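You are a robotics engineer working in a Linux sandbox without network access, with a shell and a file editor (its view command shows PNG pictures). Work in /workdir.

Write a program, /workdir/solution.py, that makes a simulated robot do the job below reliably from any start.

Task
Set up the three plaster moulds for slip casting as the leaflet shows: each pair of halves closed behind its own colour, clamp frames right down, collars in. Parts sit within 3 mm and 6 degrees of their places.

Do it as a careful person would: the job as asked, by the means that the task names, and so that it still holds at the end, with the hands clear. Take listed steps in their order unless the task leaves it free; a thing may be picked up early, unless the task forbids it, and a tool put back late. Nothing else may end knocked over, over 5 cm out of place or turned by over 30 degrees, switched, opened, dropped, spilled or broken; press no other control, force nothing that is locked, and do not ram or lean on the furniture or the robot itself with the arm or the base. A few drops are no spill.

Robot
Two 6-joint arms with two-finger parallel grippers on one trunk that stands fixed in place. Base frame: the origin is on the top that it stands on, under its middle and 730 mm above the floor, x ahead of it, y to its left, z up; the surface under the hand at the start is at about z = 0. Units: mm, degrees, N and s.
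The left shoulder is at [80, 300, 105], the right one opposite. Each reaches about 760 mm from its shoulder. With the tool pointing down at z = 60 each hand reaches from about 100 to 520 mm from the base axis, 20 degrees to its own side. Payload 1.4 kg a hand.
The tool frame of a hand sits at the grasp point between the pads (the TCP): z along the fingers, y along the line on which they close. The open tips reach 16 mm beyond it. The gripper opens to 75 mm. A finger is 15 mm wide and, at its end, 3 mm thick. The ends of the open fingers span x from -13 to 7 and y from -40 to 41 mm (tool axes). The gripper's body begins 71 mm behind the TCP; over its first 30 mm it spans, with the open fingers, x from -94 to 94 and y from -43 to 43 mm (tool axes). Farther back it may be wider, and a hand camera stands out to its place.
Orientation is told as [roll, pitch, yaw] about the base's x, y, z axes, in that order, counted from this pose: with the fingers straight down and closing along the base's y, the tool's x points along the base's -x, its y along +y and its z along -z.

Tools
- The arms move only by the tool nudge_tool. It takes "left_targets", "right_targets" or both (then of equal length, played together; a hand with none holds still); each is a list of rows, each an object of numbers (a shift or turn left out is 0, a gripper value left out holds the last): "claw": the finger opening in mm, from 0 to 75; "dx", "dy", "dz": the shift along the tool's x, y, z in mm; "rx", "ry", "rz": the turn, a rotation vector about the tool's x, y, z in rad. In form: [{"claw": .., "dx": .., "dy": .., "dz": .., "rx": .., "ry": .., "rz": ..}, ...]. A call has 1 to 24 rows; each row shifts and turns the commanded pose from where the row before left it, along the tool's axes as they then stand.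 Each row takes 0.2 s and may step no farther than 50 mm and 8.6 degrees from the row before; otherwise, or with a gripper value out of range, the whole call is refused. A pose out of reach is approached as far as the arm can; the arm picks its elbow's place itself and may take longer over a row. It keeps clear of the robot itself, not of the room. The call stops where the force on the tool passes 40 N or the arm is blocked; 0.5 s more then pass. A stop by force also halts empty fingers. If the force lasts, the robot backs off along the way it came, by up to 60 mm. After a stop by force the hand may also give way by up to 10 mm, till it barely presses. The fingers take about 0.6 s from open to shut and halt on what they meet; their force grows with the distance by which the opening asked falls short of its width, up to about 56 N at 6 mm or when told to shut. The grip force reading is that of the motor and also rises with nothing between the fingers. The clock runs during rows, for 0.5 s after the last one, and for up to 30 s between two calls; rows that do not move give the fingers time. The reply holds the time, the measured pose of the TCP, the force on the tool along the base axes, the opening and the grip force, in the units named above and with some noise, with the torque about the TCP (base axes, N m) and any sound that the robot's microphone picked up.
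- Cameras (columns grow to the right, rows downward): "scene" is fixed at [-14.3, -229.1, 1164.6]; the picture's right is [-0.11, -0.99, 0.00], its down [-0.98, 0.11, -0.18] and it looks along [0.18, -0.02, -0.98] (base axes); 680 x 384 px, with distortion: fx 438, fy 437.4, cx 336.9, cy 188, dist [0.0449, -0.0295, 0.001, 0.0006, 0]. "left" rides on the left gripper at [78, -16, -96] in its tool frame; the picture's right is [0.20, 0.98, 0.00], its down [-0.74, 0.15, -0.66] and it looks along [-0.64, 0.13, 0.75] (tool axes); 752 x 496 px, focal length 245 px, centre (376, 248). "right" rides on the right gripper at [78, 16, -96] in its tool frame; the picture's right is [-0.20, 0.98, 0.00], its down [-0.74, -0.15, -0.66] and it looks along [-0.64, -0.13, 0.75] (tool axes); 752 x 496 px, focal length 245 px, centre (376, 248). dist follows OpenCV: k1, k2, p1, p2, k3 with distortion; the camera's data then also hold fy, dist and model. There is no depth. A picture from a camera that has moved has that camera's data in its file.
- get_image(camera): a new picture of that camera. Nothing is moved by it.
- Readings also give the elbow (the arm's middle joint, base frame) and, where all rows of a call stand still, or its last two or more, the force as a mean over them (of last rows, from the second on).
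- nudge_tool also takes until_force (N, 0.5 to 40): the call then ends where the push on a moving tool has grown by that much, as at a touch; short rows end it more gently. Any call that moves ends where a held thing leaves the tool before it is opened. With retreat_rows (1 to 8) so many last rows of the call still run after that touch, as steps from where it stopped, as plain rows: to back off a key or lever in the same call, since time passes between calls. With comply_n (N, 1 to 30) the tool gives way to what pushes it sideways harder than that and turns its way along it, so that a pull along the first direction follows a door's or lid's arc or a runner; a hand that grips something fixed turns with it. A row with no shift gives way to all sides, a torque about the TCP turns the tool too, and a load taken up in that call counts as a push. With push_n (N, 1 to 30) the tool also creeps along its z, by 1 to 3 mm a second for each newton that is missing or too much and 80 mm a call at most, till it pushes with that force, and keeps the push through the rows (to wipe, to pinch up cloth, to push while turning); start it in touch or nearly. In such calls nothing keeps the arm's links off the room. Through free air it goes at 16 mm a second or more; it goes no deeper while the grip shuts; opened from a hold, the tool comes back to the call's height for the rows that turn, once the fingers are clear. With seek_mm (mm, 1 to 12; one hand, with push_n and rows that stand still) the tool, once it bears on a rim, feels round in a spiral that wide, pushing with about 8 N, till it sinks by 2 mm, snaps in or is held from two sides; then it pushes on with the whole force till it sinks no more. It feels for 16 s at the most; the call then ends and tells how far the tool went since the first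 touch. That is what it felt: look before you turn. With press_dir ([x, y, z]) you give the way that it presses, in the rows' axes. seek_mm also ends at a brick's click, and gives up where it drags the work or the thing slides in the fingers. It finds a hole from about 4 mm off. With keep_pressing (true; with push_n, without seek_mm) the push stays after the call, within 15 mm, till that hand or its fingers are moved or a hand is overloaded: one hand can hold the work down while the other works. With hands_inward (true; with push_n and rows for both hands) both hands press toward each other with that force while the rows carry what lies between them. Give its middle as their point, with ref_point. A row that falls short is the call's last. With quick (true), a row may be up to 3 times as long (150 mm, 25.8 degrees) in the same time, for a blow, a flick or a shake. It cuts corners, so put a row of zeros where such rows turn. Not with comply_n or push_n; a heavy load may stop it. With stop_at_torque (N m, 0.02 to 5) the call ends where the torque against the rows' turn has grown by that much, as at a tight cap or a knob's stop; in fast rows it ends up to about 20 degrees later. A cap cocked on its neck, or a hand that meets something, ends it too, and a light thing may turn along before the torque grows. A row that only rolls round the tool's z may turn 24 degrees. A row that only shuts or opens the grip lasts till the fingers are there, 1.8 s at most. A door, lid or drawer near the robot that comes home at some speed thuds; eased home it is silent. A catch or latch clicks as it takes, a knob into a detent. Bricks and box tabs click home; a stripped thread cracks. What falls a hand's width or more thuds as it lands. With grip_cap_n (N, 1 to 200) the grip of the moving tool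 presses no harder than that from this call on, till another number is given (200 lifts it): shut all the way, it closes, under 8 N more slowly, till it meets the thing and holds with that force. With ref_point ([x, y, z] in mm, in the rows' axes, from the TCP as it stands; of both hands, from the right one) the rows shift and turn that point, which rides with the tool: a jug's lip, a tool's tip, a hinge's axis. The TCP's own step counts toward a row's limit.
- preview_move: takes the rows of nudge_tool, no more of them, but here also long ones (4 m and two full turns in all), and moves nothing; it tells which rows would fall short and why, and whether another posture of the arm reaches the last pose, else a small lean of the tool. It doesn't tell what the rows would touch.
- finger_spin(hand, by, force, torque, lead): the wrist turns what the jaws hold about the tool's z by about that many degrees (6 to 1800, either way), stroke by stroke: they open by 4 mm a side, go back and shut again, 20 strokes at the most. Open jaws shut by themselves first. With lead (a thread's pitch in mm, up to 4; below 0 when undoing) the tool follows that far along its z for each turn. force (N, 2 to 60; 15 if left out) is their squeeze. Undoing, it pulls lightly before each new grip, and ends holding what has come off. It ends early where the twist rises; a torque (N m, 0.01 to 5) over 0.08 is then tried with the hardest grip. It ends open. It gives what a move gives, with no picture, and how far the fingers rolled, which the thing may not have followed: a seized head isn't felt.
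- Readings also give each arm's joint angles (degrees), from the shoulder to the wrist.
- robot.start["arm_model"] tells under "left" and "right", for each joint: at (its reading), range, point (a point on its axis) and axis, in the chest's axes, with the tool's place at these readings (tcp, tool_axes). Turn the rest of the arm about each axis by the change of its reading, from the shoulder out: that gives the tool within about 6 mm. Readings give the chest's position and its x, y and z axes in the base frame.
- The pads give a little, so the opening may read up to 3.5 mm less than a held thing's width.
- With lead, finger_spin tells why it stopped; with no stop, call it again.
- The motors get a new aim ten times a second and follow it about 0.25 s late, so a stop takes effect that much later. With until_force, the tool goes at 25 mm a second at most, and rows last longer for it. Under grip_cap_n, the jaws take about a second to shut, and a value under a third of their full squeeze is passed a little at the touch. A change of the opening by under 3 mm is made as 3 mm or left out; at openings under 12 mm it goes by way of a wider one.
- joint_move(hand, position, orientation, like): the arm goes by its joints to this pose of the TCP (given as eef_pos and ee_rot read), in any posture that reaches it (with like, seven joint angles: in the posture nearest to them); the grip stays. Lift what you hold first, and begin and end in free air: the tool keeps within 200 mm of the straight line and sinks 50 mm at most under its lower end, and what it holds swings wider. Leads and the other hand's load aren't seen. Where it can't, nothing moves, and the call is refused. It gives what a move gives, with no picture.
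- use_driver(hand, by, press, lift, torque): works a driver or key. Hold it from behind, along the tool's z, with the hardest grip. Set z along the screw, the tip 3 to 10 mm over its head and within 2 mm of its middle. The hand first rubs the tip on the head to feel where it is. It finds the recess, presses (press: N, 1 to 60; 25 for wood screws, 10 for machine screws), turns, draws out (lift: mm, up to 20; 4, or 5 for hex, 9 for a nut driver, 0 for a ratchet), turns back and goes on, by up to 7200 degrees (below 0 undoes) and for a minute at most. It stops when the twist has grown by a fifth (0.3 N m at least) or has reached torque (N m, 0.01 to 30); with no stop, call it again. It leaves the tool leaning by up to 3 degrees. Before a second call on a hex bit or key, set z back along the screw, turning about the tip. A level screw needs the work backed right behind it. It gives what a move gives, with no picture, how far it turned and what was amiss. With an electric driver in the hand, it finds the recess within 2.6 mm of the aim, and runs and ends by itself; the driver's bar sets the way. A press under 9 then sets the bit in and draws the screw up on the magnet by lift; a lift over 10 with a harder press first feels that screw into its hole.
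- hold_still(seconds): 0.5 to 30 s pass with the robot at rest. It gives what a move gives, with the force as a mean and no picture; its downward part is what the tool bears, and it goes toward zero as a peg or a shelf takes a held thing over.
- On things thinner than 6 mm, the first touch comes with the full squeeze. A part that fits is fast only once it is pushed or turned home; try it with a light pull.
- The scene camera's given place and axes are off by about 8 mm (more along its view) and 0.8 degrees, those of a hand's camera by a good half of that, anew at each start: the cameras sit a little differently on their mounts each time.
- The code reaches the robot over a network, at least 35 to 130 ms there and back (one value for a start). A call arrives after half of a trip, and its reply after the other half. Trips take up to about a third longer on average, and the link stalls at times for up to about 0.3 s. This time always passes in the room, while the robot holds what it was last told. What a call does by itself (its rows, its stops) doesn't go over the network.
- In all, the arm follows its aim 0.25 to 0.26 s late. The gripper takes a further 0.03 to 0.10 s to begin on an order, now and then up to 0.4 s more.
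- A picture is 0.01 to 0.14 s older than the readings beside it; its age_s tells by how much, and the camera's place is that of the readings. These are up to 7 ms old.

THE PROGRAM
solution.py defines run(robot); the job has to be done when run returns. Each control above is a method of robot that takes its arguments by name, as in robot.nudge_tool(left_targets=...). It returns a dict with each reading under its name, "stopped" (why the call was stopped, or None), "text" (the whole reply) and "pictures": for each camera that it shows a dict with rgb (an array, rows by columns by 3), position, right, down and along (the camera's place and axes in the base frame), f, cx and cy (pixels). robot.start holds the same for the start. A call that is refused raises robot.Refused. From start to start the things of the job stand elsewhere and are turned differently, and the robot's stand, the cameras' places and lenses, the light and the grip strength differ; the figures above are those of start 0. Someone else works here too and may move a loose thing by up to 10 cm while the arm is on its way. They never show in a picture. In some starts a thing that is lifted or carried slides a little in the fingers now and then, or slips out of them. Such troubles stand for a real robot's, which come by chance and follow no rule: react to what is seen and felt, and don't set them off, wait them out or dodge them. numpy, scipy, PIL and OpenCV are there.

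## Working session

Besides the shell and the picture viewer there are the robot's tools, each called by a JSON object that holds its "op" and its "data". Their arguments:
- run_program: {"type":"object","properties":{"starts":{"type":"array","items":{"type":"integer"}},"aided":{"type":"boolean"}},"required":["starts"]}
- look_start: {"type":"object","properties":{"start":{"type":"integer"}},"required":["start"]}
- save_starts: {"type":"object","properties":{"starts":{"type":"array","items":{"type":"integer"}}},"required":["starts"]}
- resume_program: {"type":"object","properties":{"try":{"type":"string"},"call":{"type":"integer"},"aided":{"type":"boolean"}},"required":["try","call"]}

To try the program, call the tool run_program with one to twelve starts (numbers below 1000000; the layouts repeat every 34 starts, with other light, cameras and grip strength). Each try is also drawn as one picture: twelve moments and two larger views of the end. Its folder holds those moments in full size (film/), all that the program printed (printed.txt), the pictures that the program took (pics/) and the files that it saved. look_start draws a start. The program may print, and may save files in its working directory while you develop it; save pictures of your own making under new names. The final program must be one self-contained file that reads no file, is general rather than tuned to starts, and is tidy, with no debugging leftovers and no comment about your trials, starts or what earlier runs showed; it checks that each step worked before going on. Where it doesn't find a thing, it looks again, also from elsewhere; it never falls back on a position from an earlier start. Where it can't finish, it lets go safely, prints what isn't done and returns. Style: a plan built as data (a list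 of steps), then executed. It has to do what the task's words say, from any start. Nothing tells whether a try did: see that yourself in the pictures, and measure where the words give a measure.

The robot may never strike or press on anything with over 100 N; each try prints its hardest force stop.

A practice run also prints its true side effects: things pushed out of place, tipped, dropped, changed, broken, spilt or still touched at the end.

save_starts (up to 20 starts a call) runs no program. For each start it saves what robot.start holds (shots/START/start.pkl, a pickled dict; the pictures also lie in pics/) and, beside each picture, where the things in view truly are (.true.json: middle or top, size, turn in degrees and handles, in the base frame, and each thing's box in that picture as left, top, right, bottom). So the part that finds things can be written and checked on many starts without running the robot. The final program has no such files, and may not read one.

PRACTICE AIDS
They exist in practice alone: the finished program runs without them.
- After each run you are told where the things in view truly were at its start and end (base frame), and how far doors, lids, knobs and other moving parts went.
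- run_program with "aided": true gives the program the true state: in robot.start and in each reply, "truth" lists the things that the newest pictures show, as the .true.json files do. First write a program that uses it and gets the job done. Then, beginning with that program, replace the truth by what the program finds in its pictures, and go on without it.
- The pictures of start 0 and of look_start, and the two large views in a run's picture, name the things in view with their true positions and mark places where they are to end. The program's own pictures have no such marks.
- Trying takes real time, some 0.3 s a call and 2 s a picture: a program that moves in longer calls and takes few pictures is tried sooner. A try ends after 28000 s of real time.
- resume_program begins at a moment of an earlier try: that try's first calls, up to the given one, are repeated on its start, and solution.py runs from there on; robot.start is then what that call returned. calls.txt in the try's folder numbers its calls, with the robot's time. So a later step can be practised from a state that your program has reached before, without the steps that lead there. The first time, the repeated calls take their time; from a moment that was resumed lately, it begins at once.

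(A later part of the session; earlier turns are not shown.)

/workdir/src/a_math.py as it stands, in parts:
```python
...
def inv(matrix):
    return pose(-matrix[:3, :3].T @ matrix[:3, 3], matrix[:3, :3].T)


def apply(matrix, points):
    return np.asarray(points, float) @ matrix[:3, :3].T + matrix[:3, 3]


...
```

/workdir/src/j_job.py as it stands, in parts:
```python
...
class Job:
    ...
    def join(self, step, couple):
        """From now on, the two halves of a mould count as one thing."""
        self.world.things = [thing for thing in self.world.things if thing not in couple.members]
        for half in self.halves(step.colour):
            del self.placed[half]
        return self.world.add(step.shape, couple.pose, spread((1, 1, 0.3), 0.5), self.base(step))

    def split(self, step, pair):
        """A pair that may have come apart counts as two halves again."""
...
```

{"op": "run_program", "data": {"starts": [348,340,323,325,326,328,329,331,332,334,335,338]}}

```text
start 348: the program ran to its end; ended at 1110 s after 842 calls; force stops 0; side effects: none; picture: runs/033_start348/film.png
truly, at the start (base frame, mm): casting bed middle [230.0, 2.0, 18.0], turned 171.0 degrees; mould foot middle [-9.0, 137.0, 12.0], turned 5.0 degrees; short mould half middle [227.0, 255.0, 32.0], turned 153.0 degrees; short mould half middle [212.0, -367.0, 29.0], turned -129.0 degrees; clamp frame middle [205.0, -280.0, 17.0], turned -90.0 degrees; pouring collar middle [419.0, 153.0, 22.0], turned -34.0 degrees; mould foot middle [205.0, -138.0, 21.0], turned 117.0 degrees; tall mould half middle [305.0, -176.0, 44.0], turned 90.0 degrees; tall mould half middle [305.0, 401.0, 44.0], turned -90.0 degrees; clamp frame middle [405.0, -190.0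, 17.0], turned -90.0 degrees; pouring collar middle [420.0, 327.0, 22.0], turned 170.0 degrees; mould foot middle [120.0, 433.0, 17.0], turned -137.0 degrees; medium mould half middle [305.0, -256.0, 38.0], turned -134.0 degrees; medium mould half middle [305.0, 343.0, 38.0], turned -90.0 degrees; clamp frame middle [427.0, -289.0, 17.0], turned -143.0 degrees; pouring collar middle [405.0, 400.0, 22.0], turned -90.0 degrees
truly, at the end (base frame, mm): casting bed middle [231.0, 3.0, 18.0], turned 171.0 degrees; mould foot middle [334.0, -16.0, 32.0], turned 81.0 degrees; short mould half middle [322.0, -14.0, 61.0], turned 171.0 degrees; short mould half middle [347.0, -18.0, 61.0], turned -8.0 degrees; clamp frame middle [126.0, 15.0, 82.0], turned 82.0 degrees; pouring collar middle [335.0, -17.0, 89.0], turned -151.0 degrees; mould foot middle [230.0, 0.0, 31.0], turned -8.0 degrees; tall mould half middle [243.0, -2.0, 73.0], turned -8.0 degrees; tall mould half middle [217.0, 1.0, 73.0], turned 172.0 degrees; clamp frame middle [230.0, 0.0, 94.0], turned -8.0 degrees; pouring collar middle [126.0, 16.0, 101.0], turned 179.0 degrees; mould foot middle [126.0, 16.0, 31.0], turned 171.0 degrees; medium mould half middle [113.0, 17.0, 67.0], turned 172.0 degrees; medium mould half middle [138.0, 14.0, 67.0], turned -9.0 degrees; clamp frame middle [335.0, -17.0, 70.0], turned -8.0 degrees; pouring collar middle [231.0, -2.0, 113.0], turned -80.0 degrees
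Held up: the foot of the red mould does not go in.
All three moulds are set up.

start 340: the program ran to its end; ended at 1200 s after 936 calls; force stops 0; side effects: none; picture: runs/033_start340/film.png
truly, at the start (base frame, mm): casting bed middle [108.0, -158.0, 17.0], turned 169.0 degrees; mould foot middle [104.0, -34.0, 17.0], turned 43.0 degrees; short mould half middle [196.0, -37.0, 32.0], turned -105.0 degrees; short mould half middle [285.0, -539.0, 32.0], turned -91.0 degrees; clamp frame middle [184.0, -578.0, 17.0], turned -91.0 degrees; pouring collar middle [385.0, -131.0, 22.0], turned 4.0 degrees; mould foot middle [170.0, -659.0, 18.0], turned 78.0 degrees; tall mould half middle [192.0, -464.0, 44.0], turned -72.0 degrees; tall mould half middle [260.0, 139.0, 44.0], turned 10.0 degrees; clamp frame middle [386.0, -492.0, 17.0], turned -91.0 degrees; pouring collar middle [394.0, 23.0, 22.0], turned -91.0 degrees; mould foot middle [178.0, 159.0, 19.0], turned 15.0 degrees; medium mould half middle [308.0, -645.0, 38.0], turned 33.0 degrees; medium mould half middle [294.0, 43.0, 38.0], turned -91.0 degrees; clamp frame middle [384.0, -587.0, 17.0], turned -91.0 degrees; pouring collar middle [377.0, 111.0, 22.0], turned -68.0 degrees
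truly, at the end (base frame, mm): casting bed middle [108.0, -158.0, 17.0], turned 170.0 degrees; mould foot middle [209.0, -179.0, 36.0], turned -10.0 degrees; short mould half middle [195.0, -176.0, 64.0], turned 170.0 degrees; short mould half middle [220.0, -181.0, 66.0], turned -10.0 degrees; clamp frame middle [207.0, -179.0, 74.0], turned 79.0 degrees; pouring collar middle [-3.0, -143.0, 95.0], turned 175.0 degrees; mould foot middle [3.0, -143.0, 25.0], turned 80.0 degrees; tall mould half middle [116.0, -162.0, 73.0], turned -9.0 degrees; tall mould half middle [90.0, -159.0, 71.0], turned 171.0 degrees; clamp frame middle [102.0, -161.0, 93.0], turned -9.0 degrees; pouring collar middle [100.0, -161.0, 112.0], turned -82.0 degrees; mould foot middle [106.0, -160.0, 31.0], turned -100.0 degrees; medium mould half middle [-13.0, -141.0, 60.0], turned 170.0 degrees; medium mould half middle [13.0, -145.0, 61.0], turned -10.0 degrees; clamp frame middle [-1.0, -143.0, 76.0], turned -10.0 degrees; pouring collar middle [207.0, -179.0, 93.0], turned -42.0 degrees
Held up: the right arm was stopped: stopped in row 7 (right hand): the held thing left the tool; the commanded pose is now the measured one.
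Held up: the green half slipped out.
All three moulds are set up.

start 323: the program ran to its end; ended at 1293 s after 915 calls; force stops 0; side effects: none; picture: runs/033_start323/film.png
truly, at the start (base frame, mm): casting bed middle [288.0, 185.0, 18.0], turned 49.0 degrees; mould foot middle [289.0, 395.0, 21.0], turned -129.0 degrees; short mould half middle [165.0, 422.0, 23.0], turned 177.0 degrees; short mould half middle [338.0, -40.0, 32.0], turned 48.0 degrees; clamp frame middle [251.0, -144.0, 17.0], turned 164.0 degrees; pouring collar middle [455.0, 400.0, 22.0], turned -90.0 degrees; mould foot middle [380.0, -271.0, 12.0], turned -179.0 degrees; tall mould half middle [98.0, -28.0, 35.0], turned 150.0 degrees; tall mould half middle [355.0, 551.0, 44.0], turned -90.0 degrees; clamp frame middle [455.0, -40.0, 17.0], turned -90.0 degrees; pouring collar middle [455.0, 475.0, 22.0], turned -90.0 degrees; mould foot middle [211.0, 607.0, 19.0], turned 4.0 degrees; medium mould half middle [194.0, -250.0, 14.0], turned 99.0 degrees; medium mould half middle [355.0, 493.0, 38.0], turned -90.0 degrees; clamp frame middle [455.0, -135.0, 17.0], turned -90.0 degrees; pouring collar middle [464.0, 577.0, 22.0], turned -93.0 degrees
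truly, at the end (base frame, mm): casting bed middle [288.0, 185.0, 18.0], turned 49.0 degrees; mould foot middle [217.0, 108.0, 31.0], turned -132.0 degrees; short mould half middle [208.0, 99.0, 61.0], turned -133.0 degrees; short mould half middle [226.0, 118.0, 61.0], turned 47.0 degrees; clamp frame middle [355.0, 266.0, 82.0], turned -42.0 degrees; pouring collar middle [216.0, 109.0, 89.0], turned -102.0 degrees; mould foot middle [356.0, 266.0, 32.0], turned 138.0 degrees; tall mould half middle [295.0, 197.0, 73.0], turned 49.0 degrees; tall mould half middle [277.0, 177.0, 73.0], turned -131.0 degrees; clamp frame middle [217.0, 109.0, 70.0], turned -43.0 degrees; pouring collar middle [354.0, 266.0, 101.0], turned -174.0 degrees; mould foot middle [286.0, 186.0, 31.0], turned -41.0 degrees; medium mould half middle [364.0, 275.0, 67.0], turned 49.0 degrees; medium mould half middle [347.0, 256.0, 67.0], turned -132.0 degrees; clamp frame middle [286.0, 188.0, 94.0], turned -41.0 degrees; pouring collar middle [286.0, 187.0, 113.0], turned -164.0 degrees
Held up: the foot of the green mould does not go in.
Held up: the left arm was stopped: stopped in row 7 (left hand): the held thing left the tool; the commanded pose is now the measured one.
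All three moulds are set up.

start 325: the program ran to its end; ended at 1203 s after 894 calls; force stops 0; side effects: none; picture: runs/033_start325/film.png
truly, at the start (base frame, mm): casting bed middle [236.0, 65.0, 18.0], turned 17.0 degrees; mould foot middle [235.0, 235.0, 21.0], turned 58.0 degrees; short mould half middle [355.0, 234.0, 32.0], turned 90.0 degrees; short mould half middle [344.0, -304.0, 32.0], turned 170.0 degrees; clamp frame middle [255.0, -330.0, 17.0], turned -90.0 degrees; pouring collar middle [455.0, 200.0, 22.0], turned -90.0 degrees; mould foot middle [264.0, -460.0, 12.0], turned -74.0 degrees; tall mould half middle [169.0, -345.0, 40.0], turned -135.0 degrees; tall mould half middle [378.0, 384.0, 44.0], turned -179.0 degrees; clamp frame middle [443.0, -223.0, 17.0], turned -3.0 degrees; pouring collar middle [455.0, 275.0, 22.0], turned -90.0 degrees; mould foot middle [174.0, 357.0, 17.0], turned -91.0 degrees; medium mould half middle [417.0, -448.0, 29.0], turned -46.0 degrees; medium mould half middle [560.0, 367.0, 14.0], turned -153.0 degrees; clamp frame middle [455.0, -335.0, 17.0], turned -90.0 degrees; pouring collar middle [455.0, 350.0, 22.0], turned -90.0 degrees
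truly, at the end (base frame, mm): casting bed middle [236.0, 65.0, 18.0], turned 17.0 degrees; short mould half middle [122.0, 34.0, 61.0], turned -164.0 degrees; short mould half middle [146.0, 41.0, 61.0], turned 16.0 degrees; clamp frame middle [336.0, 98.0, 82.0], turned 16.0 degrees; pouring collar middle [134.0, 38.0, 89.0], turned -43.0 degrees; mould foot middle [335.0, 98.0, 32.0], turned 107.0 degrees; tall mould half middle [247.0, 72.0, 73.0], turned 17.0 degrees; tall mould half middle [222.0, 65.0, 73.0], turned -164.0 degrees; clamp frame middle [134.0, 38.0, 70.0], turned 106.0 degrees; pouring collar middle [336.0, 98.0, 101.0], turned -45.0 degrees; mould foot middle [133.0, 38.0, 31.0], turned -164.0 degrees; medium mould half middle [323.0, 94.0, 67.0], turned -164.0 degrees; medium mould half middle [347.0, 101.0, 67.0], turned 16.0 degrees; clamp frame middle [234.0, 69.0, 94.0], turned 17.0 degrees; pouring collar middle [235.0, 68.0, 113.0], turned -56.0 degrees; rust red t-shirt middle [307.0, -597.0, 44.0], its own corners (two of the hem, then the upper outer ends) [[213.0, -605.0, 3.0], [317.0, -579.0, 2.0], [226.0, -726.0, 12.0], [238.0, -538.0, 1.0]], the middle of its top edge [417.0, -629.0, 5.0], 12% lying open
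Held up: the red half is not where it was.
All three moulds are set up.

start 326: the program ran to its end; ended at 1238 s after 887 calls; force stops 0; side effects: none; picture: runs/033_start326/film.png
truly, at the start (base frame, mm): casting bed middle [245.0, 6.0, 18.0], turned -164.0 degrees; mould foot middle [267.0, 206.0, 21.0], turned -55.0 degrees; short mould half middle [72.0, 153.0, 23.0], turned -147.0 degrees; short mould half middle [323.0, -269.0, 32.0], turned -56.0 degrees; clamp frame middle [228.0, -348.0, 17.0], turned -91.0 degrees; pouring collar middle [441.0, 177.0, 22.0], turned -91.0 degrees; mould foot middle [143.0, -235.0, 17.0], turned -100.0 degrees; tall mould half middle [405.0, -476.0, 15.0], turned 145.0 degrees; tall mould half middle [316.0, 350.0, 44.0], turned 109.0 degrees; clamp frame middle [431.0, -263.0, 17.0], turned -91.0 degrees; pouring collar middle [443.0, 252.0, 22.0], turned -91.0 degrees; mould foot middle [166.0, 316.0, 18.0], turned 150.0 degrees; medium mould half middle [282.0, -449.0, 34.0], turned 159.0 degrees; medium mould half middle [349.0, 260.0, 38.0], turned -33.0 degrees; clamp frame middle [424.0, -337.0, 17.0], turned -93.0 degrees; pouring collar middle [435.0, 375.0, 22.0], turned 10.0 degrees
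truly, at the end (base frame, mm): casting bed middle [245.0, 6.0, 18.0], turned -164.0 degrees; mould foot middle [246.0, 3.0, 31.0], turned 106.0 degrees; short mould half middle [335.0, 28.0, 61.0], turned -164.0 degrees; short mould half middle [359.0, 35.0, 61.0], turned 16.0 degrees; clamp frame middle [145.0, -26.0, 82.0], turned -165.0 degrees; pouring collar middle [347.0, 31.0, 89.0], turned -88.0 degrees; mould foot middle [347.0, 31.0, 32.0], turned -164.0 degrees; tall mould half middle [234.0, -1.0, 73.0], turned -164.0 degrees; tall mould half middle [258.0, 6.0, 73.0], turned 16.0 degrees; clamp frame middle [246.0, 2.0, 94.0], turned -164.0 degrees; pouring collar middle [247.0, 2.0, 113.0], turned 133.0 degrees; mould foot middle [145.0, -26.0, 31.0], turned 16.0 degrees; medium mould half middle [132.0, -29.0, 67.0], turned -165.0 degrees; medium mould half middle [157.0, -23.0, 67.0], turned 15.0 degrees; clamp frame middle [347.0, 32.0, 70.0], turned 16.0 degrees; pouring collar middle [145.0, -26.0, 101.0], turned -137.0 degrees
Held up: the frame is not where it was.
All three moulds are set up.

start 328: the program ran to its end; ended at 1007 s after 725 calls; force stops 0; side effects: none; picture: runs/033_start328/film.png
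truly, at the start (base frame, mm): casting bed middle [267.0, 43.0, 18.0], turned 7.0 degrees; mould foot middle [182.0, 198.0, 21.0], turned -48.0 degrees; short mould half middle [278.0, 268.0, 32.0], turned 90.0 degrees; short mould half middle [356.0, -286.0, 32.0], turned -86.0 degrees; clamp frame middle [241.0, -221.0, 17.0], turned -90.0 degrees; pouring collar middle [420.0, 225.0, 22.0], turned -14.0 degrees; mould foot middle [217.0, -86.0, 21.0], turned -15.0 degrees; tall mould half middle [315.0, -191.0, 44.0], turned -170.0 degrees; tall mould half middle [334.0, 504.0, 44.0], turned 50.0 degrees; clamp frame middle [440.0, -130.0, 17.0], turned -90.0 degrees; pouring collar middle [432.0, 393.0, 22.0], turned 89.0 degrees; mould foot middle [225.0, 379.0, 21.0], turned -165.0 degrees; medium mould half middle [331.0, 413.0, 38.0], turned -38.0 degrees; clamp frame middle [441.0, -225.0, 17.0], turned -90.0 degrees; pouring collar middle [439.0, 460.0, 22.0], turned -90.0 degrees; mould parts board middle [340.0, 110.0, 5.0], turned -90.0 degrees
truly, at the end (base frame, mm): casting bed middle [267.0, 44.0, 18.0], turned 7.0 degrees; mould foot middle [266.0, 47.0, 31.0], turned -83.0 degrees; short mould half middle [150.0, 31.0, 61.0], turned -174.0 degrees; short mould half middle [175.0, 34.0, 61.0], turned 6.0 degrees; clamp frame middle [371.0, 61.0, 82.0], turned -82.0 degrees; pouring collar middle [267.0, 46.0, 113.0], turned -170.0 degrees; mould foot middle [163.0, 33.0, 31.0], turned 7.0 degrees; tall mould half middle [254.0, 45.0, 73.0], turned -173.0 degrees; tall mould half middle [279.0, 48.0, 73.0], turned 7.0 degrees; clamp frame middle [163.0, 32.0, 70.0], turned 6.0 degrees; pouring collar middle [371.0, 61.0, 101.0], turned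 93.0 degrees; mould foot middle [371.0, 59.0, 32.0], turned -83.0 degrees; medium mould half middle [384.0, 62.0, 67.0], turned 8.0 degrees; medium mould half middle [358.0, 58.0, 67.0], turned -172.0 degrees; clamp frame middle [266.0, 46.0, 94.0], turned 7.0 degrees; pouring collar middle [163.0, 33.0, 89.0], turned -126.0 degrees
All three moulds are set up.

start 329: the program ran to its end; ended at 1414 s after 1040 calls; force stops 0; side effects: none; picture: runs/033_start329/film.png
truly, at the start (base frame, mm): casting bed middle [163.0, 29.0, 16.0], turned 81.0 degrees; mould foot middle [255.0, 235.0, 21.0], turned -90.0 degrees; short mould half middle [294.0, 77.0, 32.0], turned -75.0 degrees; short mould half middle [380.0, -243.0, 32.0], turned 4.0 degrees; clamp frame middle [255.0, -330.0, 17.0], turned -90.0 degrees; pouring collar middle [455.0, 200.0, 22.0], turned -90.0 degrees; mould foot middle [267.0, -212.0, 21.0], turned 47.0 degrees; tall mould half middle [254.0, -436.0, 35.0], turned -123.0 degrees; tall mould half middle [319.0, 451.0, 14.0], turned -98.0 degrees; clamp frame middle [455.0, -240.0, 17.0], turned -90.0 degrees; pouring collar middle [455.0, 275.0, 22.0], turned -90.0 degrees; mould foot middle [191.0, 376.0, 21.0], turned -153.0 degrees; medium mould half middle [411.0, -446.0, 14.0], turned 76.0 degrees; medium mould half middle [513.0, 312.0, 38.0], turned 11.0 degrees; clamp frame middle [455.0, -335.0, 17.0], turned -90.0 degrees; pouring collar middle [437.0, 360.0, 22.0], turned -179.0 degrees
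truly, at the end (base frame, mm): casting bed middle [162.0, 29.0, 15.0], turned 81.0 degrees; short mould half middle [140.0, -63.0, 57.0], turned 80.0 degrees; clamp frame middle [167.0, 133.0, 80.0], turned 81.0 degrees; pouring collar middle [148.0, 30.0, 110.0], turned 171.0 degrees; mould foot middle [156.0, 30.0, 28.0], turned 81.0 degrees; tall mould half middle [150.0, 16.0, 69.0], turned -99.0 degrees; tall mould half middle [154.0, 42.0, 70.0], turned 81.0 degrees; clamp frame middle [136.0, -75.0, 65.0], turned -10.0 degrees; pouring collar middle [135.0, -75.0, 84.0], turned -82.0 degrees; mould foot middle [172.0, 133.0, 30.0], turned -9.0 degrees; medium mould half middle [171.0, 146.0, 65.0], turned 81.0 degrees; medium mould half middle [166.0, 120.0, 65.0], turned -99.0 degrees; clamp frame middle [150.0, 29.0, 91.0], turned -9.0 degrees; pouring collar middle [166.0, 133.0, 99.0], turned 11.0 degrees; rust red t-shirt middle [307.0, -597.0, 44.0], its own corners (two of the hem, then the upper outer ends) [[213.0, -605.0, 3.0], [317.0, -579.0, 2.0], [226.0, -726.0, 12.0], [238.0, -538.0, 1.0]], the middle of its top edge [417.0, -629.0, 5.0], 12% lying open
Held up: there is no free way.
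Held up: there is no free way.
Held up: the right half of the green mould is not in its place.
All three moulds are set up.

start 331: the program ran to its end; ended at 1021 s after 742 calls; force stops 0; side effects: none; picture: runs/033_start331/film.png
truly, at the start (base frame, mm): casting bed middle [255.0, -39.0, 18.0], turned 2.0 degrees; mould foot middle [260.0, 222.0, 21.0], turned 57.0 degrees; short mould half middle [241.0, 69.0, 32.0], turned -39.0 degrees; short mould half middle [327.0, -452.0, 23.0], turned -112.0 degrees; clamp frame middle [249.0, -328.0, 17.0], turned -90.0 degrees; pouring collar middle [455.0, 164.0, 22.0], turned 120.0 degrees; mould foot middle [178.0, -226.0, 19.0], turned 4.0 degrees; tall mould half middle [232.0, -418.0, 41.0], turned -49.0 degrees; tall mould half middle [346.0, 354.0, 44.0], turned -90.0 degrees; clamp frame middle [463.0, -234.0, 17.0], turned -177.0 degrees; pouring collar middle [447.0, 278.0, 22.0], turned -90.0 degrees; mould foot middle [256.0, 405.0, 20.0], turned -18.0 degrees; medium mould half middle [357.0, -254.0, 38.0], turned -73.0 degrees; medium mould half middle [347.0, 296.0, 38.0], turned -90.0 degrees; clamp frame middle [468.0, -331.0, 17.0], turned -163.0 degrees; pouring collar middle [437.0, 389.0, 22.0], turned -156.0 degrees
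truly, at the end (base frame, mm): casting bed middle [255.0, -39.0, 18.0], turned 2.0 degrees; mould foot middle [360.0, -33.0, 32.0], turned 91.0 degrees; short mould half middle [137.0, -40.0, 61.0], turned -178.0 degrees; short mould half middle [162.0, -40.0, 61.0], turned 1.0 degrees; clamp frame middle [150.0, -40.0, 70.0], turned 92.0 degrees; pouring collar middle [255.0, -37.0, 113.0], turned 1.0 degrees; mould foot middle [149.0, -39.0, 31.0], turned 2.0 degrees; tall mould half middle [268.0, -36.0, 73.0], turned 1.0 degrees; tall mould half middle [242.0, -37.0, 73.0], turned -179.0 degrees; clamp frame middle [360.0, -33.0, 82.0], turned -179.0 degrees; pouring collar middle [150.0, -39.0, 89.0], turned 80.0 degrees; mould foot middle [255.0, -36.0, 31.0], turned -88.0 degrees; medium mould half middle [347.0, -34.0, 67.0], turned -178.0 degrees; medium mould half middle [373.0, -33.0, 67.0], turned 1.0 degrees; clamp frame middle [255.0, -37.0, 94.0], turned -89.0 degrees; pouring collar middle [360.0, -33.0, 101.0], turned 55.0 degrees
All three moulds are set up.

start 332: the program ran to its end; ended at 1129 s after 830 calls; force stops 0; side effects: none; picture: runs/033_start332/film.png
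truly, at the start (base frame, mm): casting bed middle [274.0, 83.0, 18.0], turned -155.0 degrees; mould foot middle [253.0, 249.0, 21.0], turned -122.0 degrees; short mould half middle [339.0, 325.0, 32.0], turned 91.0 degrees; short mould half middle [161.0, -249.0, 28.0], turned -109.0 degrees; clamp frame middle [284.0, -249.0, 17.0], turned 102.0 degrees; pouring collar middle [435.0, 242.0, 22.0], turned -57.0 degrees; mould foot middle [156.0, -146.0, 17.0], turned -155.0 degrees; tall mould half middle [368.0, -140.0, 44.0], turned 178.0 degrees; tall mould half middle [376.0, 487.0, 44.0], turned 170.0 degrees; clamp frame middle [447.0, -147.0, 17.0], turned -89.0 degrees; pouring collar middle [438.0, 368.0, 22.0], turned -89.0 degrees; mould foot middle [204.0, 477.0, 21.0], turned 74.0 degrees; medium mould half middle [361.0, -245.0, 38.0], turned -52.0 degrees; medium mould half middle [338.0, 385.0, 38.0], turned -89.0 degrees; clamp frame middle [448.0, -242.0, 17.0], turned -89.0 degrees; pouring collar middle [437.0, 443.0, 22.0], turned -89.0 degrees
truly, at the end (base frame, mm): casting bed middle [274.0, 83.0, 18.0], turned -155.0 degrees; mould foot middle [370.0, 125.0, 32.0], turned 115.0 degrees; short mould half middle [382.0, 130.0, 61.0], turned 26.0 degrees; short mould half middle [359.0, 120.0, 61.0], turned -153.0 degrees; clamp frame middle [276.0, 81.0, 94.0], turned -156.0 degrees; pouring collar middle [180.0, 36.0, 101.0], turned -14.0 degrees; mould foot middle [180.0, 36.0, 31.0], turned 115.0 degrees; tall mould half middle [264.0, 75.0, 73.0], turned -156.0 degrees; tall mould half middle [287.0, 85.0, 73.0], turned 24.0 degrees; clamp frame middle [371.0, 125.0, 70.0], turned 116.0 degrees; pouring collar middle [276.0,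 80.0, 113.0], turned -47.0 degrees; mould foot middle [275.0, 80.0, 31.0], turned -155.0 degrees; medium mould half middle [169.0, 30.0, 67.0], turned -155.0 degrees; medium mould half middle [192.0, 41.0, 67.0], turned 24.0 degrees; clamp frame middle [181.0, 36.0, 82.0], turned 24.0 degrees; pouring collar middle [371.0, 125.0, 89.0], turned 86.0 degrees
Held up: the left half of the red mould has left its place.
Held up: the left half of the red mould is not in its place.
All three moulds are set up.

start 334: the program ran to its end; ended at 1443 s after 1014 calls; force stops 0; side effects: none; picture: runs/033_start334/film.png
truly, at the start (base frame, mm): casting bed middle [191.0, 125.0, 18.0], turned 171.0 degrees; mould foot middle [248.0, 277.0, 21.0], turned -90.0 degrees; short mould half middle [348.0, 276.0, 32.0], turned 90.0 degrees; short mould half middle [332.0, -255.0, 32.0], turned 27.0 degrees; clamp frame middle [252.0, -288.0, 17.0], turned -90.0 degrees; pouring collar middle [455.0, 148.0, 22.0], turned -36.0 degrees; mould foot middle [171.0, -221.0, 18.0], turned 117.0 degrees; tall mould half middle [277.0, -170.0, 44.0], turned 104.0 degrees; tall mould half middle [361.0, 438.0, 44.0], turned 30.0 degrees; clamp frame middle [451.0, -197.0, 17.0], turned -90.0 degrees; pouring collar middle [448.0, 318.0, 22.0], turned -90.0 degrees; mould foot middle [165.0, 325.0, 17.0], turned -90.0 degrees; medium mould half middle [395.0, -426.0, 29.0], turned -152.0 degrees; medium mould half middle [347.0, 336.0, 38.0], turned -90.0 degrees; clamp frame middle [452.0, -292.0, 17.0], turned -90.0 degrees; pouring collar middle [447.0, 393.0, 22.0], turned -90.0 degrees
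truly, at the end (base frame, mm): casting bed middle [191.0, 125.0, 18.0], turned 171.0 degrees; mould foot middle [294.0, 105.0, 32.0], turned 171.0 degrees; short mould half middle [307.0, 103.0, 61.0], turned -11.0 degrees; short mould half middle [281.0, 108.0, 61.0], turned 169.0 degrees; clamp frame middle [190.0, 122.0, 94.0], turned -10.0 degrees; pouring collar middle [295.0, 106.0, 89.0], turned -137.0 degrees; mould foot middle [190.0, 122.0, 31.0], turned -99.0 degrees; tall mould half middle [203.0, 120.0, 73.0], turned -10.0 degrees; tall mould half middle [177.0, 125.0, 73.0], turned 170.0 degrees; clamp frame middle [294.0, 105.0, 70.0], turned -11.0 degrees; pouring collar middle [189.0, 123.0, 113.0], turned -38.0 degrees; mould foot middle [87.0, 138.0, 31.0], turned -99.0 degrees; medium mould half middle [75.0, 140.0, 67.0], turned 171.0 degrees; medium mould half middle [100.0, 136.0, 67.0], turned -10.0 degrees; clamp frame middle [87.0, 139.0, 82.0], turned -100.0 degrees; pouring collar middle [88.0, 139.0, 101.0], turned -82.0 degrees
Held up: the fingers don't get down beside the foot.
Held up: the fingers don't get down beside the foot.
Held up: the fingers don't get down beside the foot.
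Held up: the closed pair of the red mould is not in its place.
Held up: the frame of the blue mould does not go in.
Held up: the left half of the blue mould is not in its place.
Held up: the frame is not where it was.
All three moulds are set up.

start 335: the program ran to its end; ended at 1191 s after 908 calls; force stops 0; side effects: none; picture: runs/033_start335/film.png
truly, at the start (base frame, mm): casting bed middle [235.0, 167.0, 18.0], turned -174.0 degrees; mould foot middle [180.0, 340.0, 19.0], turned -36.0 degrees; short mould half middle [280.0, 305.0, 32.0], turned 30.0 degrees; short mould half middle [198.0, -133.0, 32.0], turned 44.0 degrees; clamp frame middle [255.0, -230.0, 17.0], turned -90.0 degrees; pouring collar middle [450.0, 266.0, 22.0], turned 160.0 degrees; mould foot middle [179.0, -220.0, 18.0], turned -4.0 degrees; tall mould half middle [376.0, -125.0, 44.0], turned 23.0 degrees; tall mould half middle [356.0, 490.0, 44.0], turned 2.0 degrees; clamp frame middle [455.0, -140.0, 17.0], turned -90.0 degrees; pouring collar middle [455.0, 375.0, 22.0], turned -90.0 degrees; mould foot middle [243.0, 489.0, 21.0], turned 145.0 degrees; medium mould half middle [374.0, -215.0, 38.0], turned 166.0 degrees; medium mould half middle [355.0, 393.0, 38.0], turned -90.0 degrees; clamp frame middle [455.0, -235.0, 17.0], turned -90.0 degrees; pouring collar middle [447.0, 516.0, 16.0], turned -50.0 degrees
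truly, at the end (base frame, mm): casting bed middle [234.0, 167.0, 18.0], turned -174.0 degrees; mould foot middle [131.0, 152.0, 31.0], turned -84.0 degrees; short mould half middle [326.0, 174.0, 61.0], turned -174.0 degrees; short mould half middle [352.0, 177.0, 61.0], turned 6.0 degrees; clamp frame middle [339.0, 175.0, 70.0], turned -84.0 degrees; pouring collar middle [339.0, 175.0, 89.0], turned 95.0 degrees; mould foot middle [235.0, 164.0, 31.0], turned -174.0 degrees; tall mould half middle [222.0, 163.0, 73.0], turned -174.0 degrees; tall mould half middle [247.0, 166.0, 73.0], turned 7.0 degrees; clamp frame middle [235.0, 165.0, 94.0], turned 6.0 degrees; pouring collar middle [234.0, 164.0, 113.0], turned -83.0 degrees; mould foot middle [339.0, 175.0, 32.0], turned -83.0 degrees; medium mould half middle [119.0, 151.0, 67.0], turned -174.0 degrees; medium mould half middle [144.0, 153.0, 67.0], turned 6.0 degrees; clamp frame middle [132.0, 152.0, 82.0], turned 6.0 degrees; pouring collar middle [132.0, 152.0, 101.0], turned -142.0 degrees
Held up: the left half of the blue mould is not in its place.
Held up: the red half slipped out.
All three moulds are set up.

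start 338: the program ran to its end; ended at 1222 s after 849 calls; force stops 0; side effects: none; picture: runs/033_start338/film.png
truly, at the start (base frame, mm): casting bed middle [280.0, 24.0, 18.0], turned 40.0 degrees; mould foot middle [255.0, 235.0, 21.0], turned -90.0 degrees; short mould half middle [355.0, 234.0, 32.0], turned 90.0 degrees; short mould half middle [231.0, -425.0, 28.0], turned 124.0 degrees; clamp frame middle [255.0, -330.0, 17.0], turned -90.0 degrees; pouring collar middle [455.0, 200.0, 22.0], turned -90.0 degrees; tall mould half middle [355.0, -226.0, 44.0], turned 90.0 degrees; tall mould half middle [352.0, 391.0, 44.0], turned -117.0 degrees; clamp frame middle [455.0, -240.0, 17.0], turned -90.0 degrees; pouring collar middle [455.0, 275.0, 22.0], turned -90.0 degrees; mould foot middle [244.0, 384.0, 21.0], turned -120.0 degrees; medium mould half middle [396.0, -453.0, 29.0], turned 176.0 degrees; medium mould half middle [355.0, 293.0, 38.0], turned -90.0 degrees; clamp frame middle [455.0, -335.0, 17.0], turned -90.0 degrees; pouring collar middle [455.0, 350.0, 22.0], turned -90.0 degrees; mould parts board middle [355.0, 0.0, 5.0], turned -90.0 degrees
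truly, at the end (base frame, mm): casting bed middle [280.0, 24.0, 18.0], turned 40.0 degrees; mould foot middle [278.0, 25.0, 31.0], turned -50.0 degrees; short mould half middle [187.0, -50.0, 61.0], turned -140.0 degrees; short mould half middle [207.0, -34.0, 61.0], turned 40.0 degrees; clamp frame middle [359.0, 94.0, 82.0], turned 42.0 degrees; pouring collar middle [360.0, 93.0, 101.0], turned -30.0 degrees; mould foot middle [197.0, -42.0, 32.0], turned 130.0 degrees; tall mould half middle [287.0, 34.0, 73.0], turned 40.0 degrees; tall mould half middle [268.0, 17.0, 73.0], turned -139.0 degrees; clamp frame middle [198.0, -42.0, 70.0], turned -140.0 degrees; pouring collar middle [197.0, -42.0, 89.0], turned -140.0 degrees; mould foot middle [359.0, 94.0, 32.0], turned -140.0 degrees; medium mould half middle [369.0, 103.0, 67.0], turned 42.0 degrees; medium mould half middle [350.0, 86.0, 67.0], turned -139.0 degrees; clamp frame middle [278.0, 26.0, 94.0], turned -49.0 degrees; pouring collar middle [278.0, 26.0, 113.0], turned -49.0 degrees
Held up: there is no free way.
All three moulds are set up.
```

```bash
cd /workdir && head -c 700 ends029.txt && echo && cat t_txt.py && ls runs/033_start348
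```

```text
307 B 205 26 18 126|F 203 24 31 -144|s 257 -51 61 125|s 272 -72 61 -55|R 264 -62 70 35|C 203 23 113 0|F 265 -61 32 36|t 210 14 73 -55|t 195 34 73 125|R 141 108 82 127|C 264 -62 89 0|F 141 109 31 127|m 133 119 67 126|m 149 98 67 -53|R 203 24 94 -55|C 140 108 101 0
308 B 243 45 18 6|F 243 48 31 96|s 151 37 61 6|s 125 33 61 -173|R 242 48 94 6|C 347 59 101 0|F 348 59 32 7|t 255 49 73 6|t 230 46 73 -174|R 348 60 82 -83|C 243 47 113 0|F 138 35 31 96|m 335 58 67 -174|m 360 61 67 7|R 138 36 70 7|C 139 37 89 0
310 B 287 85 18 -173|F 287 81 31 -173|s 380 95 61 -174|s 405 97 61 7|R 288 81 94 7|C 393 95 89 0|F 183 69 31 97|t 275 80 73 -172|t 300 83 73 8|R 393 97 70 96|C 183 69 101 0|F 392 96 32 -173|m 1
import sys,numpy as np
Z={'F':(31.5,31.5,31.5),'H':(61,73,67),'R':(70,94,82),'C':(89,113,101)}
for line in open(sys.argv[1]):
    s,rest=line.split(' ',1); it=[(p.split()[0],np.array(p.split()[1:],float)) for p in rest.strip().split('|')]
    b=it[0][1]; a=np.radians(b[3]); R=np.array([[np.cos(a),np.sin(a)],[-np.sin(a),np.cos(a)]])
    rows=[]
    for n,v in it[1:]:
        p=R@(v[:2]-b[:2])-[0,3]; k=int(round(p[0]/105)); rows.append((n,k,p,v))
    F={k:(p,v) for n,k,p,v in rows if n=='F'}
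    sl=(F[1][1][2]-F[-1][1][2])/210 if len(F)==3 else 0; sl*=abs(sl)>.02
    yaw=np.clip((F[1][0][1]-F[-1][0][1])/210,-.0087,.0087) if len(F)==3 else 0
    z0=F[0][1][2]-31.3 if sl else 0
    out=[];gaps=[];turn=0;dz=0
    for n,k,p,v in rows:
        half=n in 'stm'
        if half: assert 'stm'[k+1]==n,'wrong colour'
        side=np.sign(p[0]+sl*(v[2]-b[2])-105*k)*half
        e=p-[105*k+12.5*side,105*k*yaw]+[sl*(v[2]-b[2]),0]
        z=v[2]-Z['H' if half else n][k+1]-sl*p[0]-z0; dz=max(dz,abs(z))
        if n!='C':
            d=v[3]-b[3]-(180 if side<0 else 0); m=360 if half else 90
            turn=max(turn,abs((d+m/2)%m-m/2))
        out.append((np.hypot(*e),'rbg'[k+1]+n))
    for k in(-1,0,1):
        h=[p for n,kk,p,v in rows if kk==k and n in 'stm']
        if len(h)==2: gaps.append(float(round(abs(h[0][0]-h[1][0]),1)))
    print(s,'parts',len(rows),'tilt %.1f'%np.degrees(sl),'worst side',' '.join('%s=%.1f'%(o[1],o[0]) for o in sorted(out)[::-1][:3]),'| worst z %.1f turn %.0f'%(dz,turn),'half spacing',gaps)
calls.txt
film
film.png
pics
printed.txt
solution.py
```

```bash
cd /workdir && cat > ends033.txt <<'EOF'
348 B 231 3 18 171|F 334 -16 32 81|s 322 -14 61 171|s 347 -18 61 -8|R 126 15 82 82|C 335 -17 89 0|F 230 0 31 -8|t 243 -2 73 -8|t 217 1 73 172|R 230 0 94 -8|C 126 16 101 0|F 126 16 31 171|m 113 17 67 172|m 138 14 67 -9|R 335 -17 70 -8|C 231 -2 113 0
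340 B 108 -158 17 170|F 209 -179 36 -10|s 195 -176 64 170|s 220 -181 66 -10|R 207 -179 74 79|C -3 -143 95 0|F 3 -143 25 80|t 116 -162 73 -9|t 90 -159 71 171|R 102 -161 93 -9|C 100 -161 112 0|F 106 -160 31 -100|m -13 -141 60 170|m 13 -145 61 -10|R -1 -143 76 -10|C 207 -179 93 0
323 B 288 185 18 49|F 217 108 31 -132|s 208 99 61 -133|s 226 118 61 47|R 355 266 82 -42|C 216 109 89 0|F 356 266 32 138|t 295 197 73 49|t 277 177 73 -131|R 217 109 70 -43|C 354 266 101 0|F 286 186 31 -41|m 364 275 67 49|m 347 256 67 -132|R 286 188 94 -41|C 286 187 113 0
325 B 236 65 18 17|s 122 34 61 -164|s 146 41 61 16|R 336 98 82 16|C 134 38 89 0|F 335 98 32 107|t 247 72 73 17|t 222 65 73 -164|R 134 38 70 106|C 336 98 101 0|F 133 38 31 -164|m 323 94 67 -164|m 347 101 67 16|R 234 69 94 17|C 235 68 113 0
326 B 245 6 18 -164|F 246 3 31 106|s 335 28 61 -164|s 359 35 61 16|R 145 -26 82 -165|C 347 31 89 0|F 347 31 32 -164|t 234 -1 73 -164|t 258 6 73 16|R 246 2 94 -164|C 247 2 113 0|F 145 -26 31 16|m 132 -29 67 -165|m 157 -23 67 15|R 347 32 70 16|C 145 -26 101 0
328 B 267 44 18 7|F 266 47 31 -83|s 150 31 61 -174|s 175 34 61 6|R 371 61 82 -82|C 267 46 113 0|F 163 33 31 7|t 254 45 73 -173|t 279 48 73 7|R 163 32 70 6|C 371 61 101 0|F 371 59 32 -83|m 384 62 67 8|m 358 58 67 -172|R 266 46 94 7|C 163 33 89 0
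329 B 162 29 15 81|s 140 -63 57 80|R 167 133 80 81|C 148 30 110 0|F 156 30 28 81|t 150 16 69 -99|t 154 42 70 81|R 136 -75 65 -10|C 135 -75 84 0|F 172 133 30 -9|m 171 146 65 81|m 166 120 65 -99|R 150 29 91 -9|C 166 133 99 0
331 B 255 -39 18 2|F 360 -33 32 91|s 137 -40 61 -178|s 162 -40 61 1|R 150 -40 70 92|C 255 -37 113 0|F 149 -39 31 2|t 268 -36 73 1|t 242 -37 73 -179|R 360 -33 82 -179|C 150 -39 89 0|F 255 -36 31 -88|m 347 -34 67 -178|m 373 -33 67 1|R 255 -37 94 -89|C 360 -33 101 0
332 B 274 83 18 -155|F 370 125 32 115|s 382 130 61 26|s 359 120 61 -153|R 276 81 94 -156|C 180 36 101 0|F 180 36 31 115|t 264 75 73 -156|t 287 85 73 24|R 371 125 70 116|C 276 80 113 0|F 275 80 31 -155|m 169 30 67 -155|m 192 41 67 24|R 181 36 82 24|C 371 125 89 0
334 B 191 125 18 171|F 294 105 32 171|s 307 103 61 -11|s 281 108 61 169|R 190 122 94 -10|C 295 106 89 0|F 190 122 31 -99|t 203 120 73 -10|t 177 125 73 170|R 294 105 70 -11|C 189 123 113 0|F 87 138 31 -99|m 75 140 67 171|m 100 136 67 -10|R 87 139 82 -100|C 88 139 101 0
335 B 234 167 18 -174|F 131 152 31 -84|s 326 174 61 -174|s 352 177 61 6|R 339 175 70 -84|C 339 175 89 0|F 235 164 31 -174|t 222 163 73 -174|t 247 166 73 7|R 235 165 94 6|C 234 164 113 0|F 339 175 32 -83|m 119 151 67 -174|m 144 153 67 6|R 132 152 82 6|C 132 152 101 0
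338 B 280 24 18 40|F 278 25 31 -50|s 187 -50 61 -140|s 207 -34 61 40|R 359 94 82 42|C 360 93 101 0|F 197 -42 32 130|t 287 34 73 40|t 268 17 73 -139|R 198 -42 70 -140|C 197 -42 89 0|F 359 94 32 -140|m 369 103 67 42|m 350 86 67 -139|R 278 26 94 -49|C 278 26 113 0
EOF
python t_txt.py ends033.txt; for s in 348 340 323 325 326 328 329 331 332 334 335 338; do echo -n "$s: "; grep -c "leant" runs/033_start$s/calls.txt; done; head -c 1500 runs/033_start329/calls.txt
```

```text
348 parts 15 tilt -0.0 worst side bC=2.1 gm=1.7 bt=1.5 | worst z 0.5 turn 1 half spacing [25.3, 26.1, 25.2]
340 parts 15 tilt -3.0 worst side gC=3.1 bC=2.7 gm=2.6 | worst z 1.4 turn 1 half spacing [25.5, 26.1, 26.3]
323 parts 15 tilt 0.0 worst side rs=1.5 bt=1.2 gC=1.1 | worst z 0.5 turn 2 half spacing [26.1, 26.9, 25.5]
325 parts 14 tilt 0.0 worst side rF=1.9 bR=1.6 bt=1.4 | worst z 0.5 turn 1 half spacing [25.0, 26.0, 25.0]
326 parts 15 tilt -0.0 worst side bC=1.6 bR=1.1 gm=1.1 | worst z 0.5 turn 1 half spacing [25.0, 25.0, 25.7]
328 parts 15 tilt 0.0 worst side rR=2.0 rs=1.5 rs=1.4 | worst z 0.5 turn 1 half spacing [25.2, 25.2, 26.3]
329 parts 13 tilt 0.0 worst side bC=11.0 gC=9.5 bR=9.0 | worst z 5.0 turn 1 half spacing [26.3, 26.5]
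331 parts 15 tilt 0.0 worst side rs=1.5 rR=1.0 bR=1.0 | worst z 0.5 turn 1 half spacing [25.0, 26.0, 26.0]
332 parts 15 tilt -0.0 worst side bR=1.0 gR=0.9 bC=0.8 | worst z 0.5 turn 2 half spacing [25.1, 25.1, 25.5]
334 parts 15 tilt -0.0 worst side bC=1.8 bt=1.6 gC=1.2 | worst z 0.5 turn 2 half spacing [26.5, 26.5, 25.3]
335 parts 15 tilt -0.0 worst side gR=2.1 gC=2.1 gm=1.8 | worst z 0.5 turn 1 half spacing [26.2, 25.2, 25.1]
338 parts 15 tilt 0.0 worst side gC=1.7 gm=1.5 bt=1.4 | worst z 0.5 turn 2 half spacing [25.6, 25.5, 25.5]
348: 0
340: 0
323: 0
325: 0
326: 0
328: 0
329: 0
331: 0
332: 0
334: 0
335: 0
338: 0
1 2.2 s nudge_tool
2 2.3 s get_image
3 2.4 s get_image
4 5.3 s nudge_tool
5 5.4 s get_image
6 5.5 s get_image
7 10.4 s nudge_tool
8 10.5 s get_image
9 10.6 s get_image
10 13.0 s nudge_tool
11 13.0 s get_image
12 13.1 s get_image
13 15.5 s nudge_tool
14 15.6 s get_image
15 15.6 s get_image
16 19.6 s nudge_tool
17 19.7 s get_image
18 19.8 s get_image
19 22.3 s nudge_tool
20 22.4 s get_image
21 22.5 s get_image
22 26.4 s nudge_tool
23 26.5 s get_image
24 26.6 s get_image
25 29.0 s nudge_tool
26 29.0 s get_image
27 29.1 s get_image
28 31.5 s nudge_tool
29 31.5 s get_image
30 31.6 s get_image
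31 36.6 s nudge_tool
32 36.6 s get_image
33 36.7 s get_image
34 39.9 s nudge_tool
35 70.0 s preview_move
36 70.0 s preview_move
37 70.1 s preview_move
38 70.2 s preview_move
39 70.5 s preview_move
40 70.5 s preview_move
41 71.0 s preview_move
42 71.0 s preview_move
43 71.5 s preview_move
44 71.6 s preview_move
45 71.9 s preview_move
46 72.0 s preview_move
47 72.3 s preview_move
48 72.4 s preview_move
49 73.0 s preview_move
50 73.0 s preview_move
51 74.0 s preview_move
52 77.6 s nudge_tool
53 77.6 s get_image
54 79.6 s nudge_tool
55 79.7 s get_image
56 81.6 s nudge_tool
57 81.7 s get_image
58 84.2 s nudge_tool
59 86.2 s nudge_tool
60 86.2 s get_image
61 86.7 s preview_move
62 92.0 s nudge_tool
63 92.1 s get_image
64 93.8 s nudge_tool
65 93.9 s get_image
66 95.6 s nudge_tool
67 95.6 s get_image
68 97.1 s nudge_tool
69 97.2 s get_image
70 98.8 s nudge_tool
71 98.9 s get_image
72 101.0 s nudge_to
```

View /workdir/runs/033_start329/film.png

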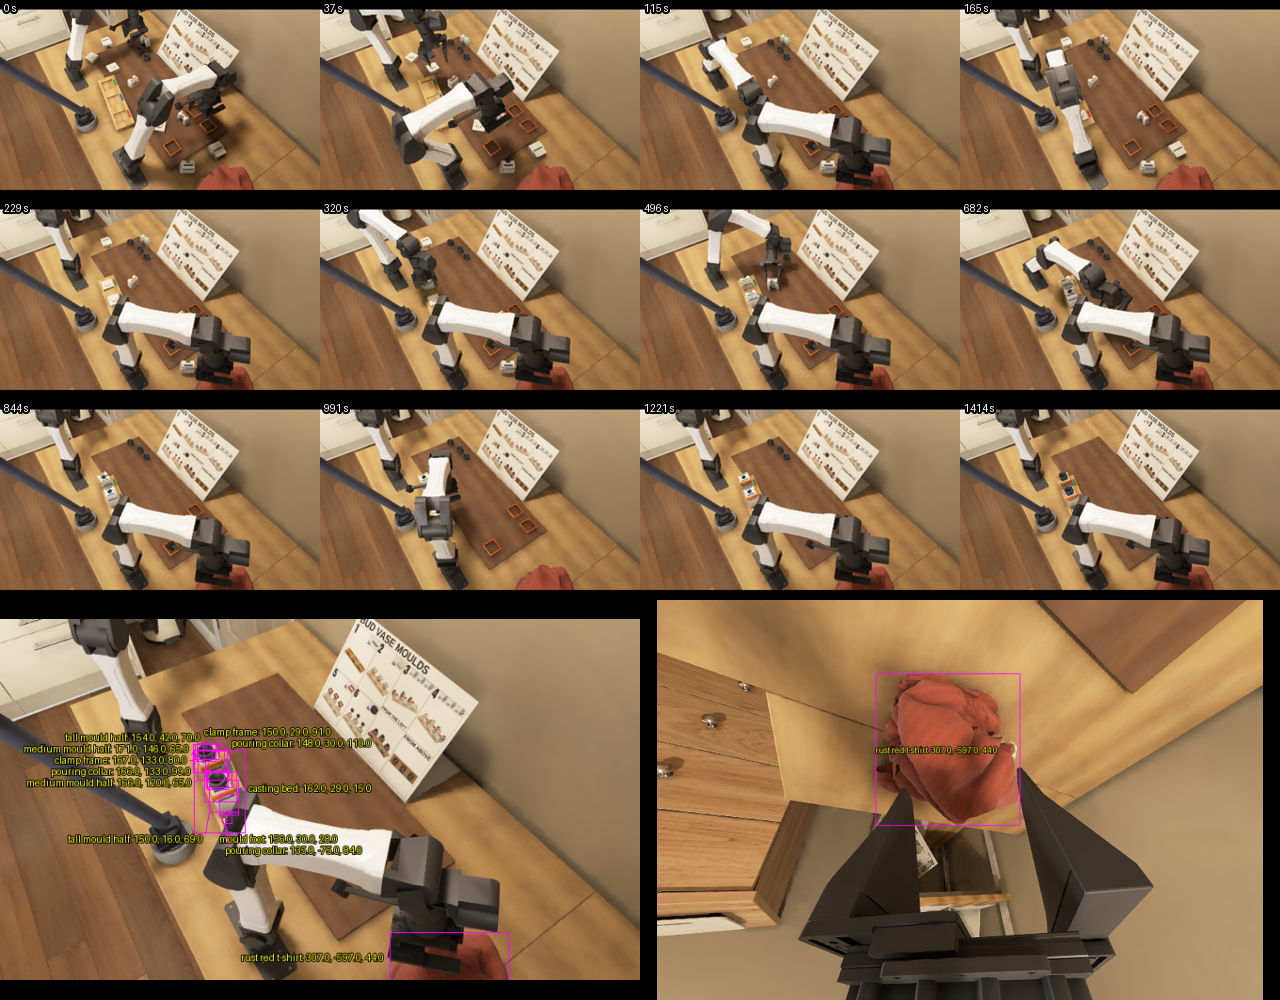

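```bash
cd /workdir && cat > t_txt3.py <<'EOF'
import sys,numpy as np
from scipy.optimize import least_squares
from scipy.spatial.transform import Rotation as Ro
Z={'F':(31.5,31.5,31.5),'H':(61,73,67),'R':(70,94,82),'C':(89,113,101)}
for f in sys.argv[1:]:
  for line in open(f):
    s,rest=line.split(' ',1); it=[(p.split()[0],np.array(p.split()[1:],float)) for p in rest.strip().split('|')]
    b=it[0][1]; R0=Ro.from_euler('z',b[3],degrees=True)
    names=[];nom=[];obs=[]
    for n,v in it[1:]:
        p=R0.inv().apply(v[:3]-b[:3]); k=int(round(p[0]/105)); names.append('rbg'[k+1]+n); obs.append(p)
        half=n in 'stm'; nom.append([105*k+12.75*half*np.sign(p[0]-105*k),3,Z['H' if half else n][k+1]-18])
    nom=np.array(nom);obs=np.array(obs); ks=np.round(nom[:,0]/105).astype(int)+1
    def res(x):   # each mould may be shifted as a whole; the lean comes from heights and from how the stacks lean
        e=Ro.from_rotvec(np.radians(x[:3])).inv().apply(obs)-nom
        sh=x[3:9].reshape(3,2)
        return np.r_[(e[:,:2]-sh[ks]).ravel()/0.6,(e[:,2]-x[9])/0.35,x[2]/0.3,sh.ravel()/1.5]
    x=least_squares(res,np.zeros(10)).x
    if np.hypot(*x[:2])<1.2: continue
    e=Ro.from_rotvec(np.radians(x[:3])).inv().apply(obs)-nom
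    print(s,'lean',x[:3].round(1),'downhill',np.round([x[1],-x[0]]/np.hypot(*x[:2]),1))
    for k in 'rbg': print('   ',' '.join('%s(%.1f,%.1f)=%.1f'%(n,*v[:2],np.hypot(*v[:2])) for n,v in sorted(zip(names,e.tolist()),key=lambda t:'FstmRC'.index(t[0][1])) if n[0]==k))
EOF
python t_txt3.py ends0*.txt; ls runs | awk -F'start' '{ l=$2%34; if (l==0||l==14||l==23) print $0, l}'; ls shots | head -50; ls shots/0; cat shots/0/pics/*scene.true.json | head -c 900
```

```text
306 lean [ 0.   2.8 -0.1] downhill [ 1. -0.]
    rF(-0.1,0.8)=0.8 rs(0.1,0.3)=0.3 rs(1.0,1.0)=1.4 rR(0.0,1.1)=1.1 rC(0.3,0.3)=0.4
    bF(1.0,-0.7)=1.2 bt(1.4,-0.5)=1.5 bt(1.3,-0.0)=1.3 bR(0.9,-0.1)=0.9 bC(-0.1,-0.1)=0.2
    gF(-0.1,-1.5)=1.5 gm(0.5,-0.8)=1.0 gm(0.8,-2.3)=2.4 gR(0.5,-1.9)=2.0 gC(1.5,-1.6)=2.2
320 lean [-1.2  3.2 -0. ] downhill [0.9 0.4]
    rF(1.5,-1.4)=2.1 rs(1.3,-0.8)=1.5 rs(2.5,-2.6)=3.6 rR(1.4,-1.9)=2.3 rC(0.2,-1.3)=1.3
    bF(0.8,0.0)=0.8 bt(0.7,0.5)=0.9 bt(0.8,0.5)=1.0 bR(1.1,0.3)=1.1 bC(-0.1,0.9)=0.9
    gF(1.1,0.6)=1.3 gm(1.6,0.2)=1.6 gm(1.6,1.2)=2.0 gR(1.3,-0.0)=1.3 gC(2.3,-0.1)=2.3
340 lean [-1.   2.9  0.1] downhill [0.9 0.3]
    rF(1.1,0.0)=1.1 rs(1.2,-1.0)=1.6 rs(1.2,-0.4)=1.2 rR(1.1,-0.3)=1.2 rC(0.2,-0.6)=0.6
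    bF(0.9,-0.9)=1.3 bt(1.4,-1.4)=2.0 bt(2.1,0.2)=2.1 bR(1.6,-0.3)=1.6 bC(2.6,-0.3)=2.6
    gF(0.5,0.1)=0.5 gm(2.1,0.3)=2.1 gm(1.3,-0.3)=1.3 gR(1.9,-0.1)=1.9 gC(2.9,-0.1)=2.9
329 lean [-5.6 -0.8  0. ] downhill [-0.1  1. ]
    rs(-1.5,0.1)=1.5 rR(-1.1,1.4)=1.8 rC(-1.0,0.5)=1.1
    bF(0.2,1.8)=1.8 bt(-1.2,1.5)=1.9 bt(-0.4,1.5)=1.6 bR(-0.8,1.4)=1.6 bC(0.1,1.6)=1.6
    gF(-0.5,2.0)=2.0 gm(-0.1,1.5)=1.5 gm(-1.0,2.4)=2.6 gR(-0.6,2.0)=2.1 gC(-0.5,1.1)=1.2
004_start0 0
005_start0 0
008_start23 23
009_start102 0
009_start116 14
010_start125 23
011_start102 0
012_start102 0
015_start102 0
016_start102 0
017_start102 0
017_start116 14
018_start34 0
018_start48 14
018_start57 23
019_start34 0
020_start136 0
020_start150 14
021_start170 0
022_start227 23
023_start238 0
023_start252 14
024_start238 0
025_start102 0
026_start102 0
027_start272 0
028_start306 0
029_start320 14
033_start329 23
033_start340 0
0
1
10
11
12
13
14
15
16
17
18
19
2
20
21
22
23
24
25
26
27
28
29
3
30
31
314
32
33
34
35
4
5
6
7
8
9
pics
start.pkl
{"time_s": 0.0, "things": [{"name": "casting bed", "centre": [108.0, -158.0, 17.0], "size": [320.0, 90.0, 18.0], "yaw": 169.0, "tilt": 3, "foot_top_z": [0.0, 34.0], "box": [280, 167, 324, 291]}, {"name": "mould foot", "centre": [104.0, -34.0, 17.0], "size": [56.0, 56.0, 23.0], "yaw": 43.0, "tilt": 8, "foot_top_z": [0.0, 34.0], "box": [241, 220, 271, 250]}, {"name": "short mould half", "centre": [196.0, -37.0, 32.0], "size": [31.0, 56.0, 46.0], "yaw": -105.0, "tilt": 0, "foot_top_z": [9.0, 55.0], "box": [245, 188, 262, 212]}, {"name": "short mould half", "centre": [285.0, -539.0, 32.0], "size": [31.0, 56.0, 46.0], "yaw": -91.0, "tilt": 0, "foot_top_z": [9.0, 55.0], "box": [428, 136, 444, 159]}, {"name": "clamp frame", "centre": [184.0, -578.0, 17.0], "size": [58.0, 58.0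, 16.0], "yaw": -91.0, "tilt": 0, "foot_top_z": [9.0, 25.0], "box": [442, 170, 468, 195]}, {"name": "pouring collar", "ce
```

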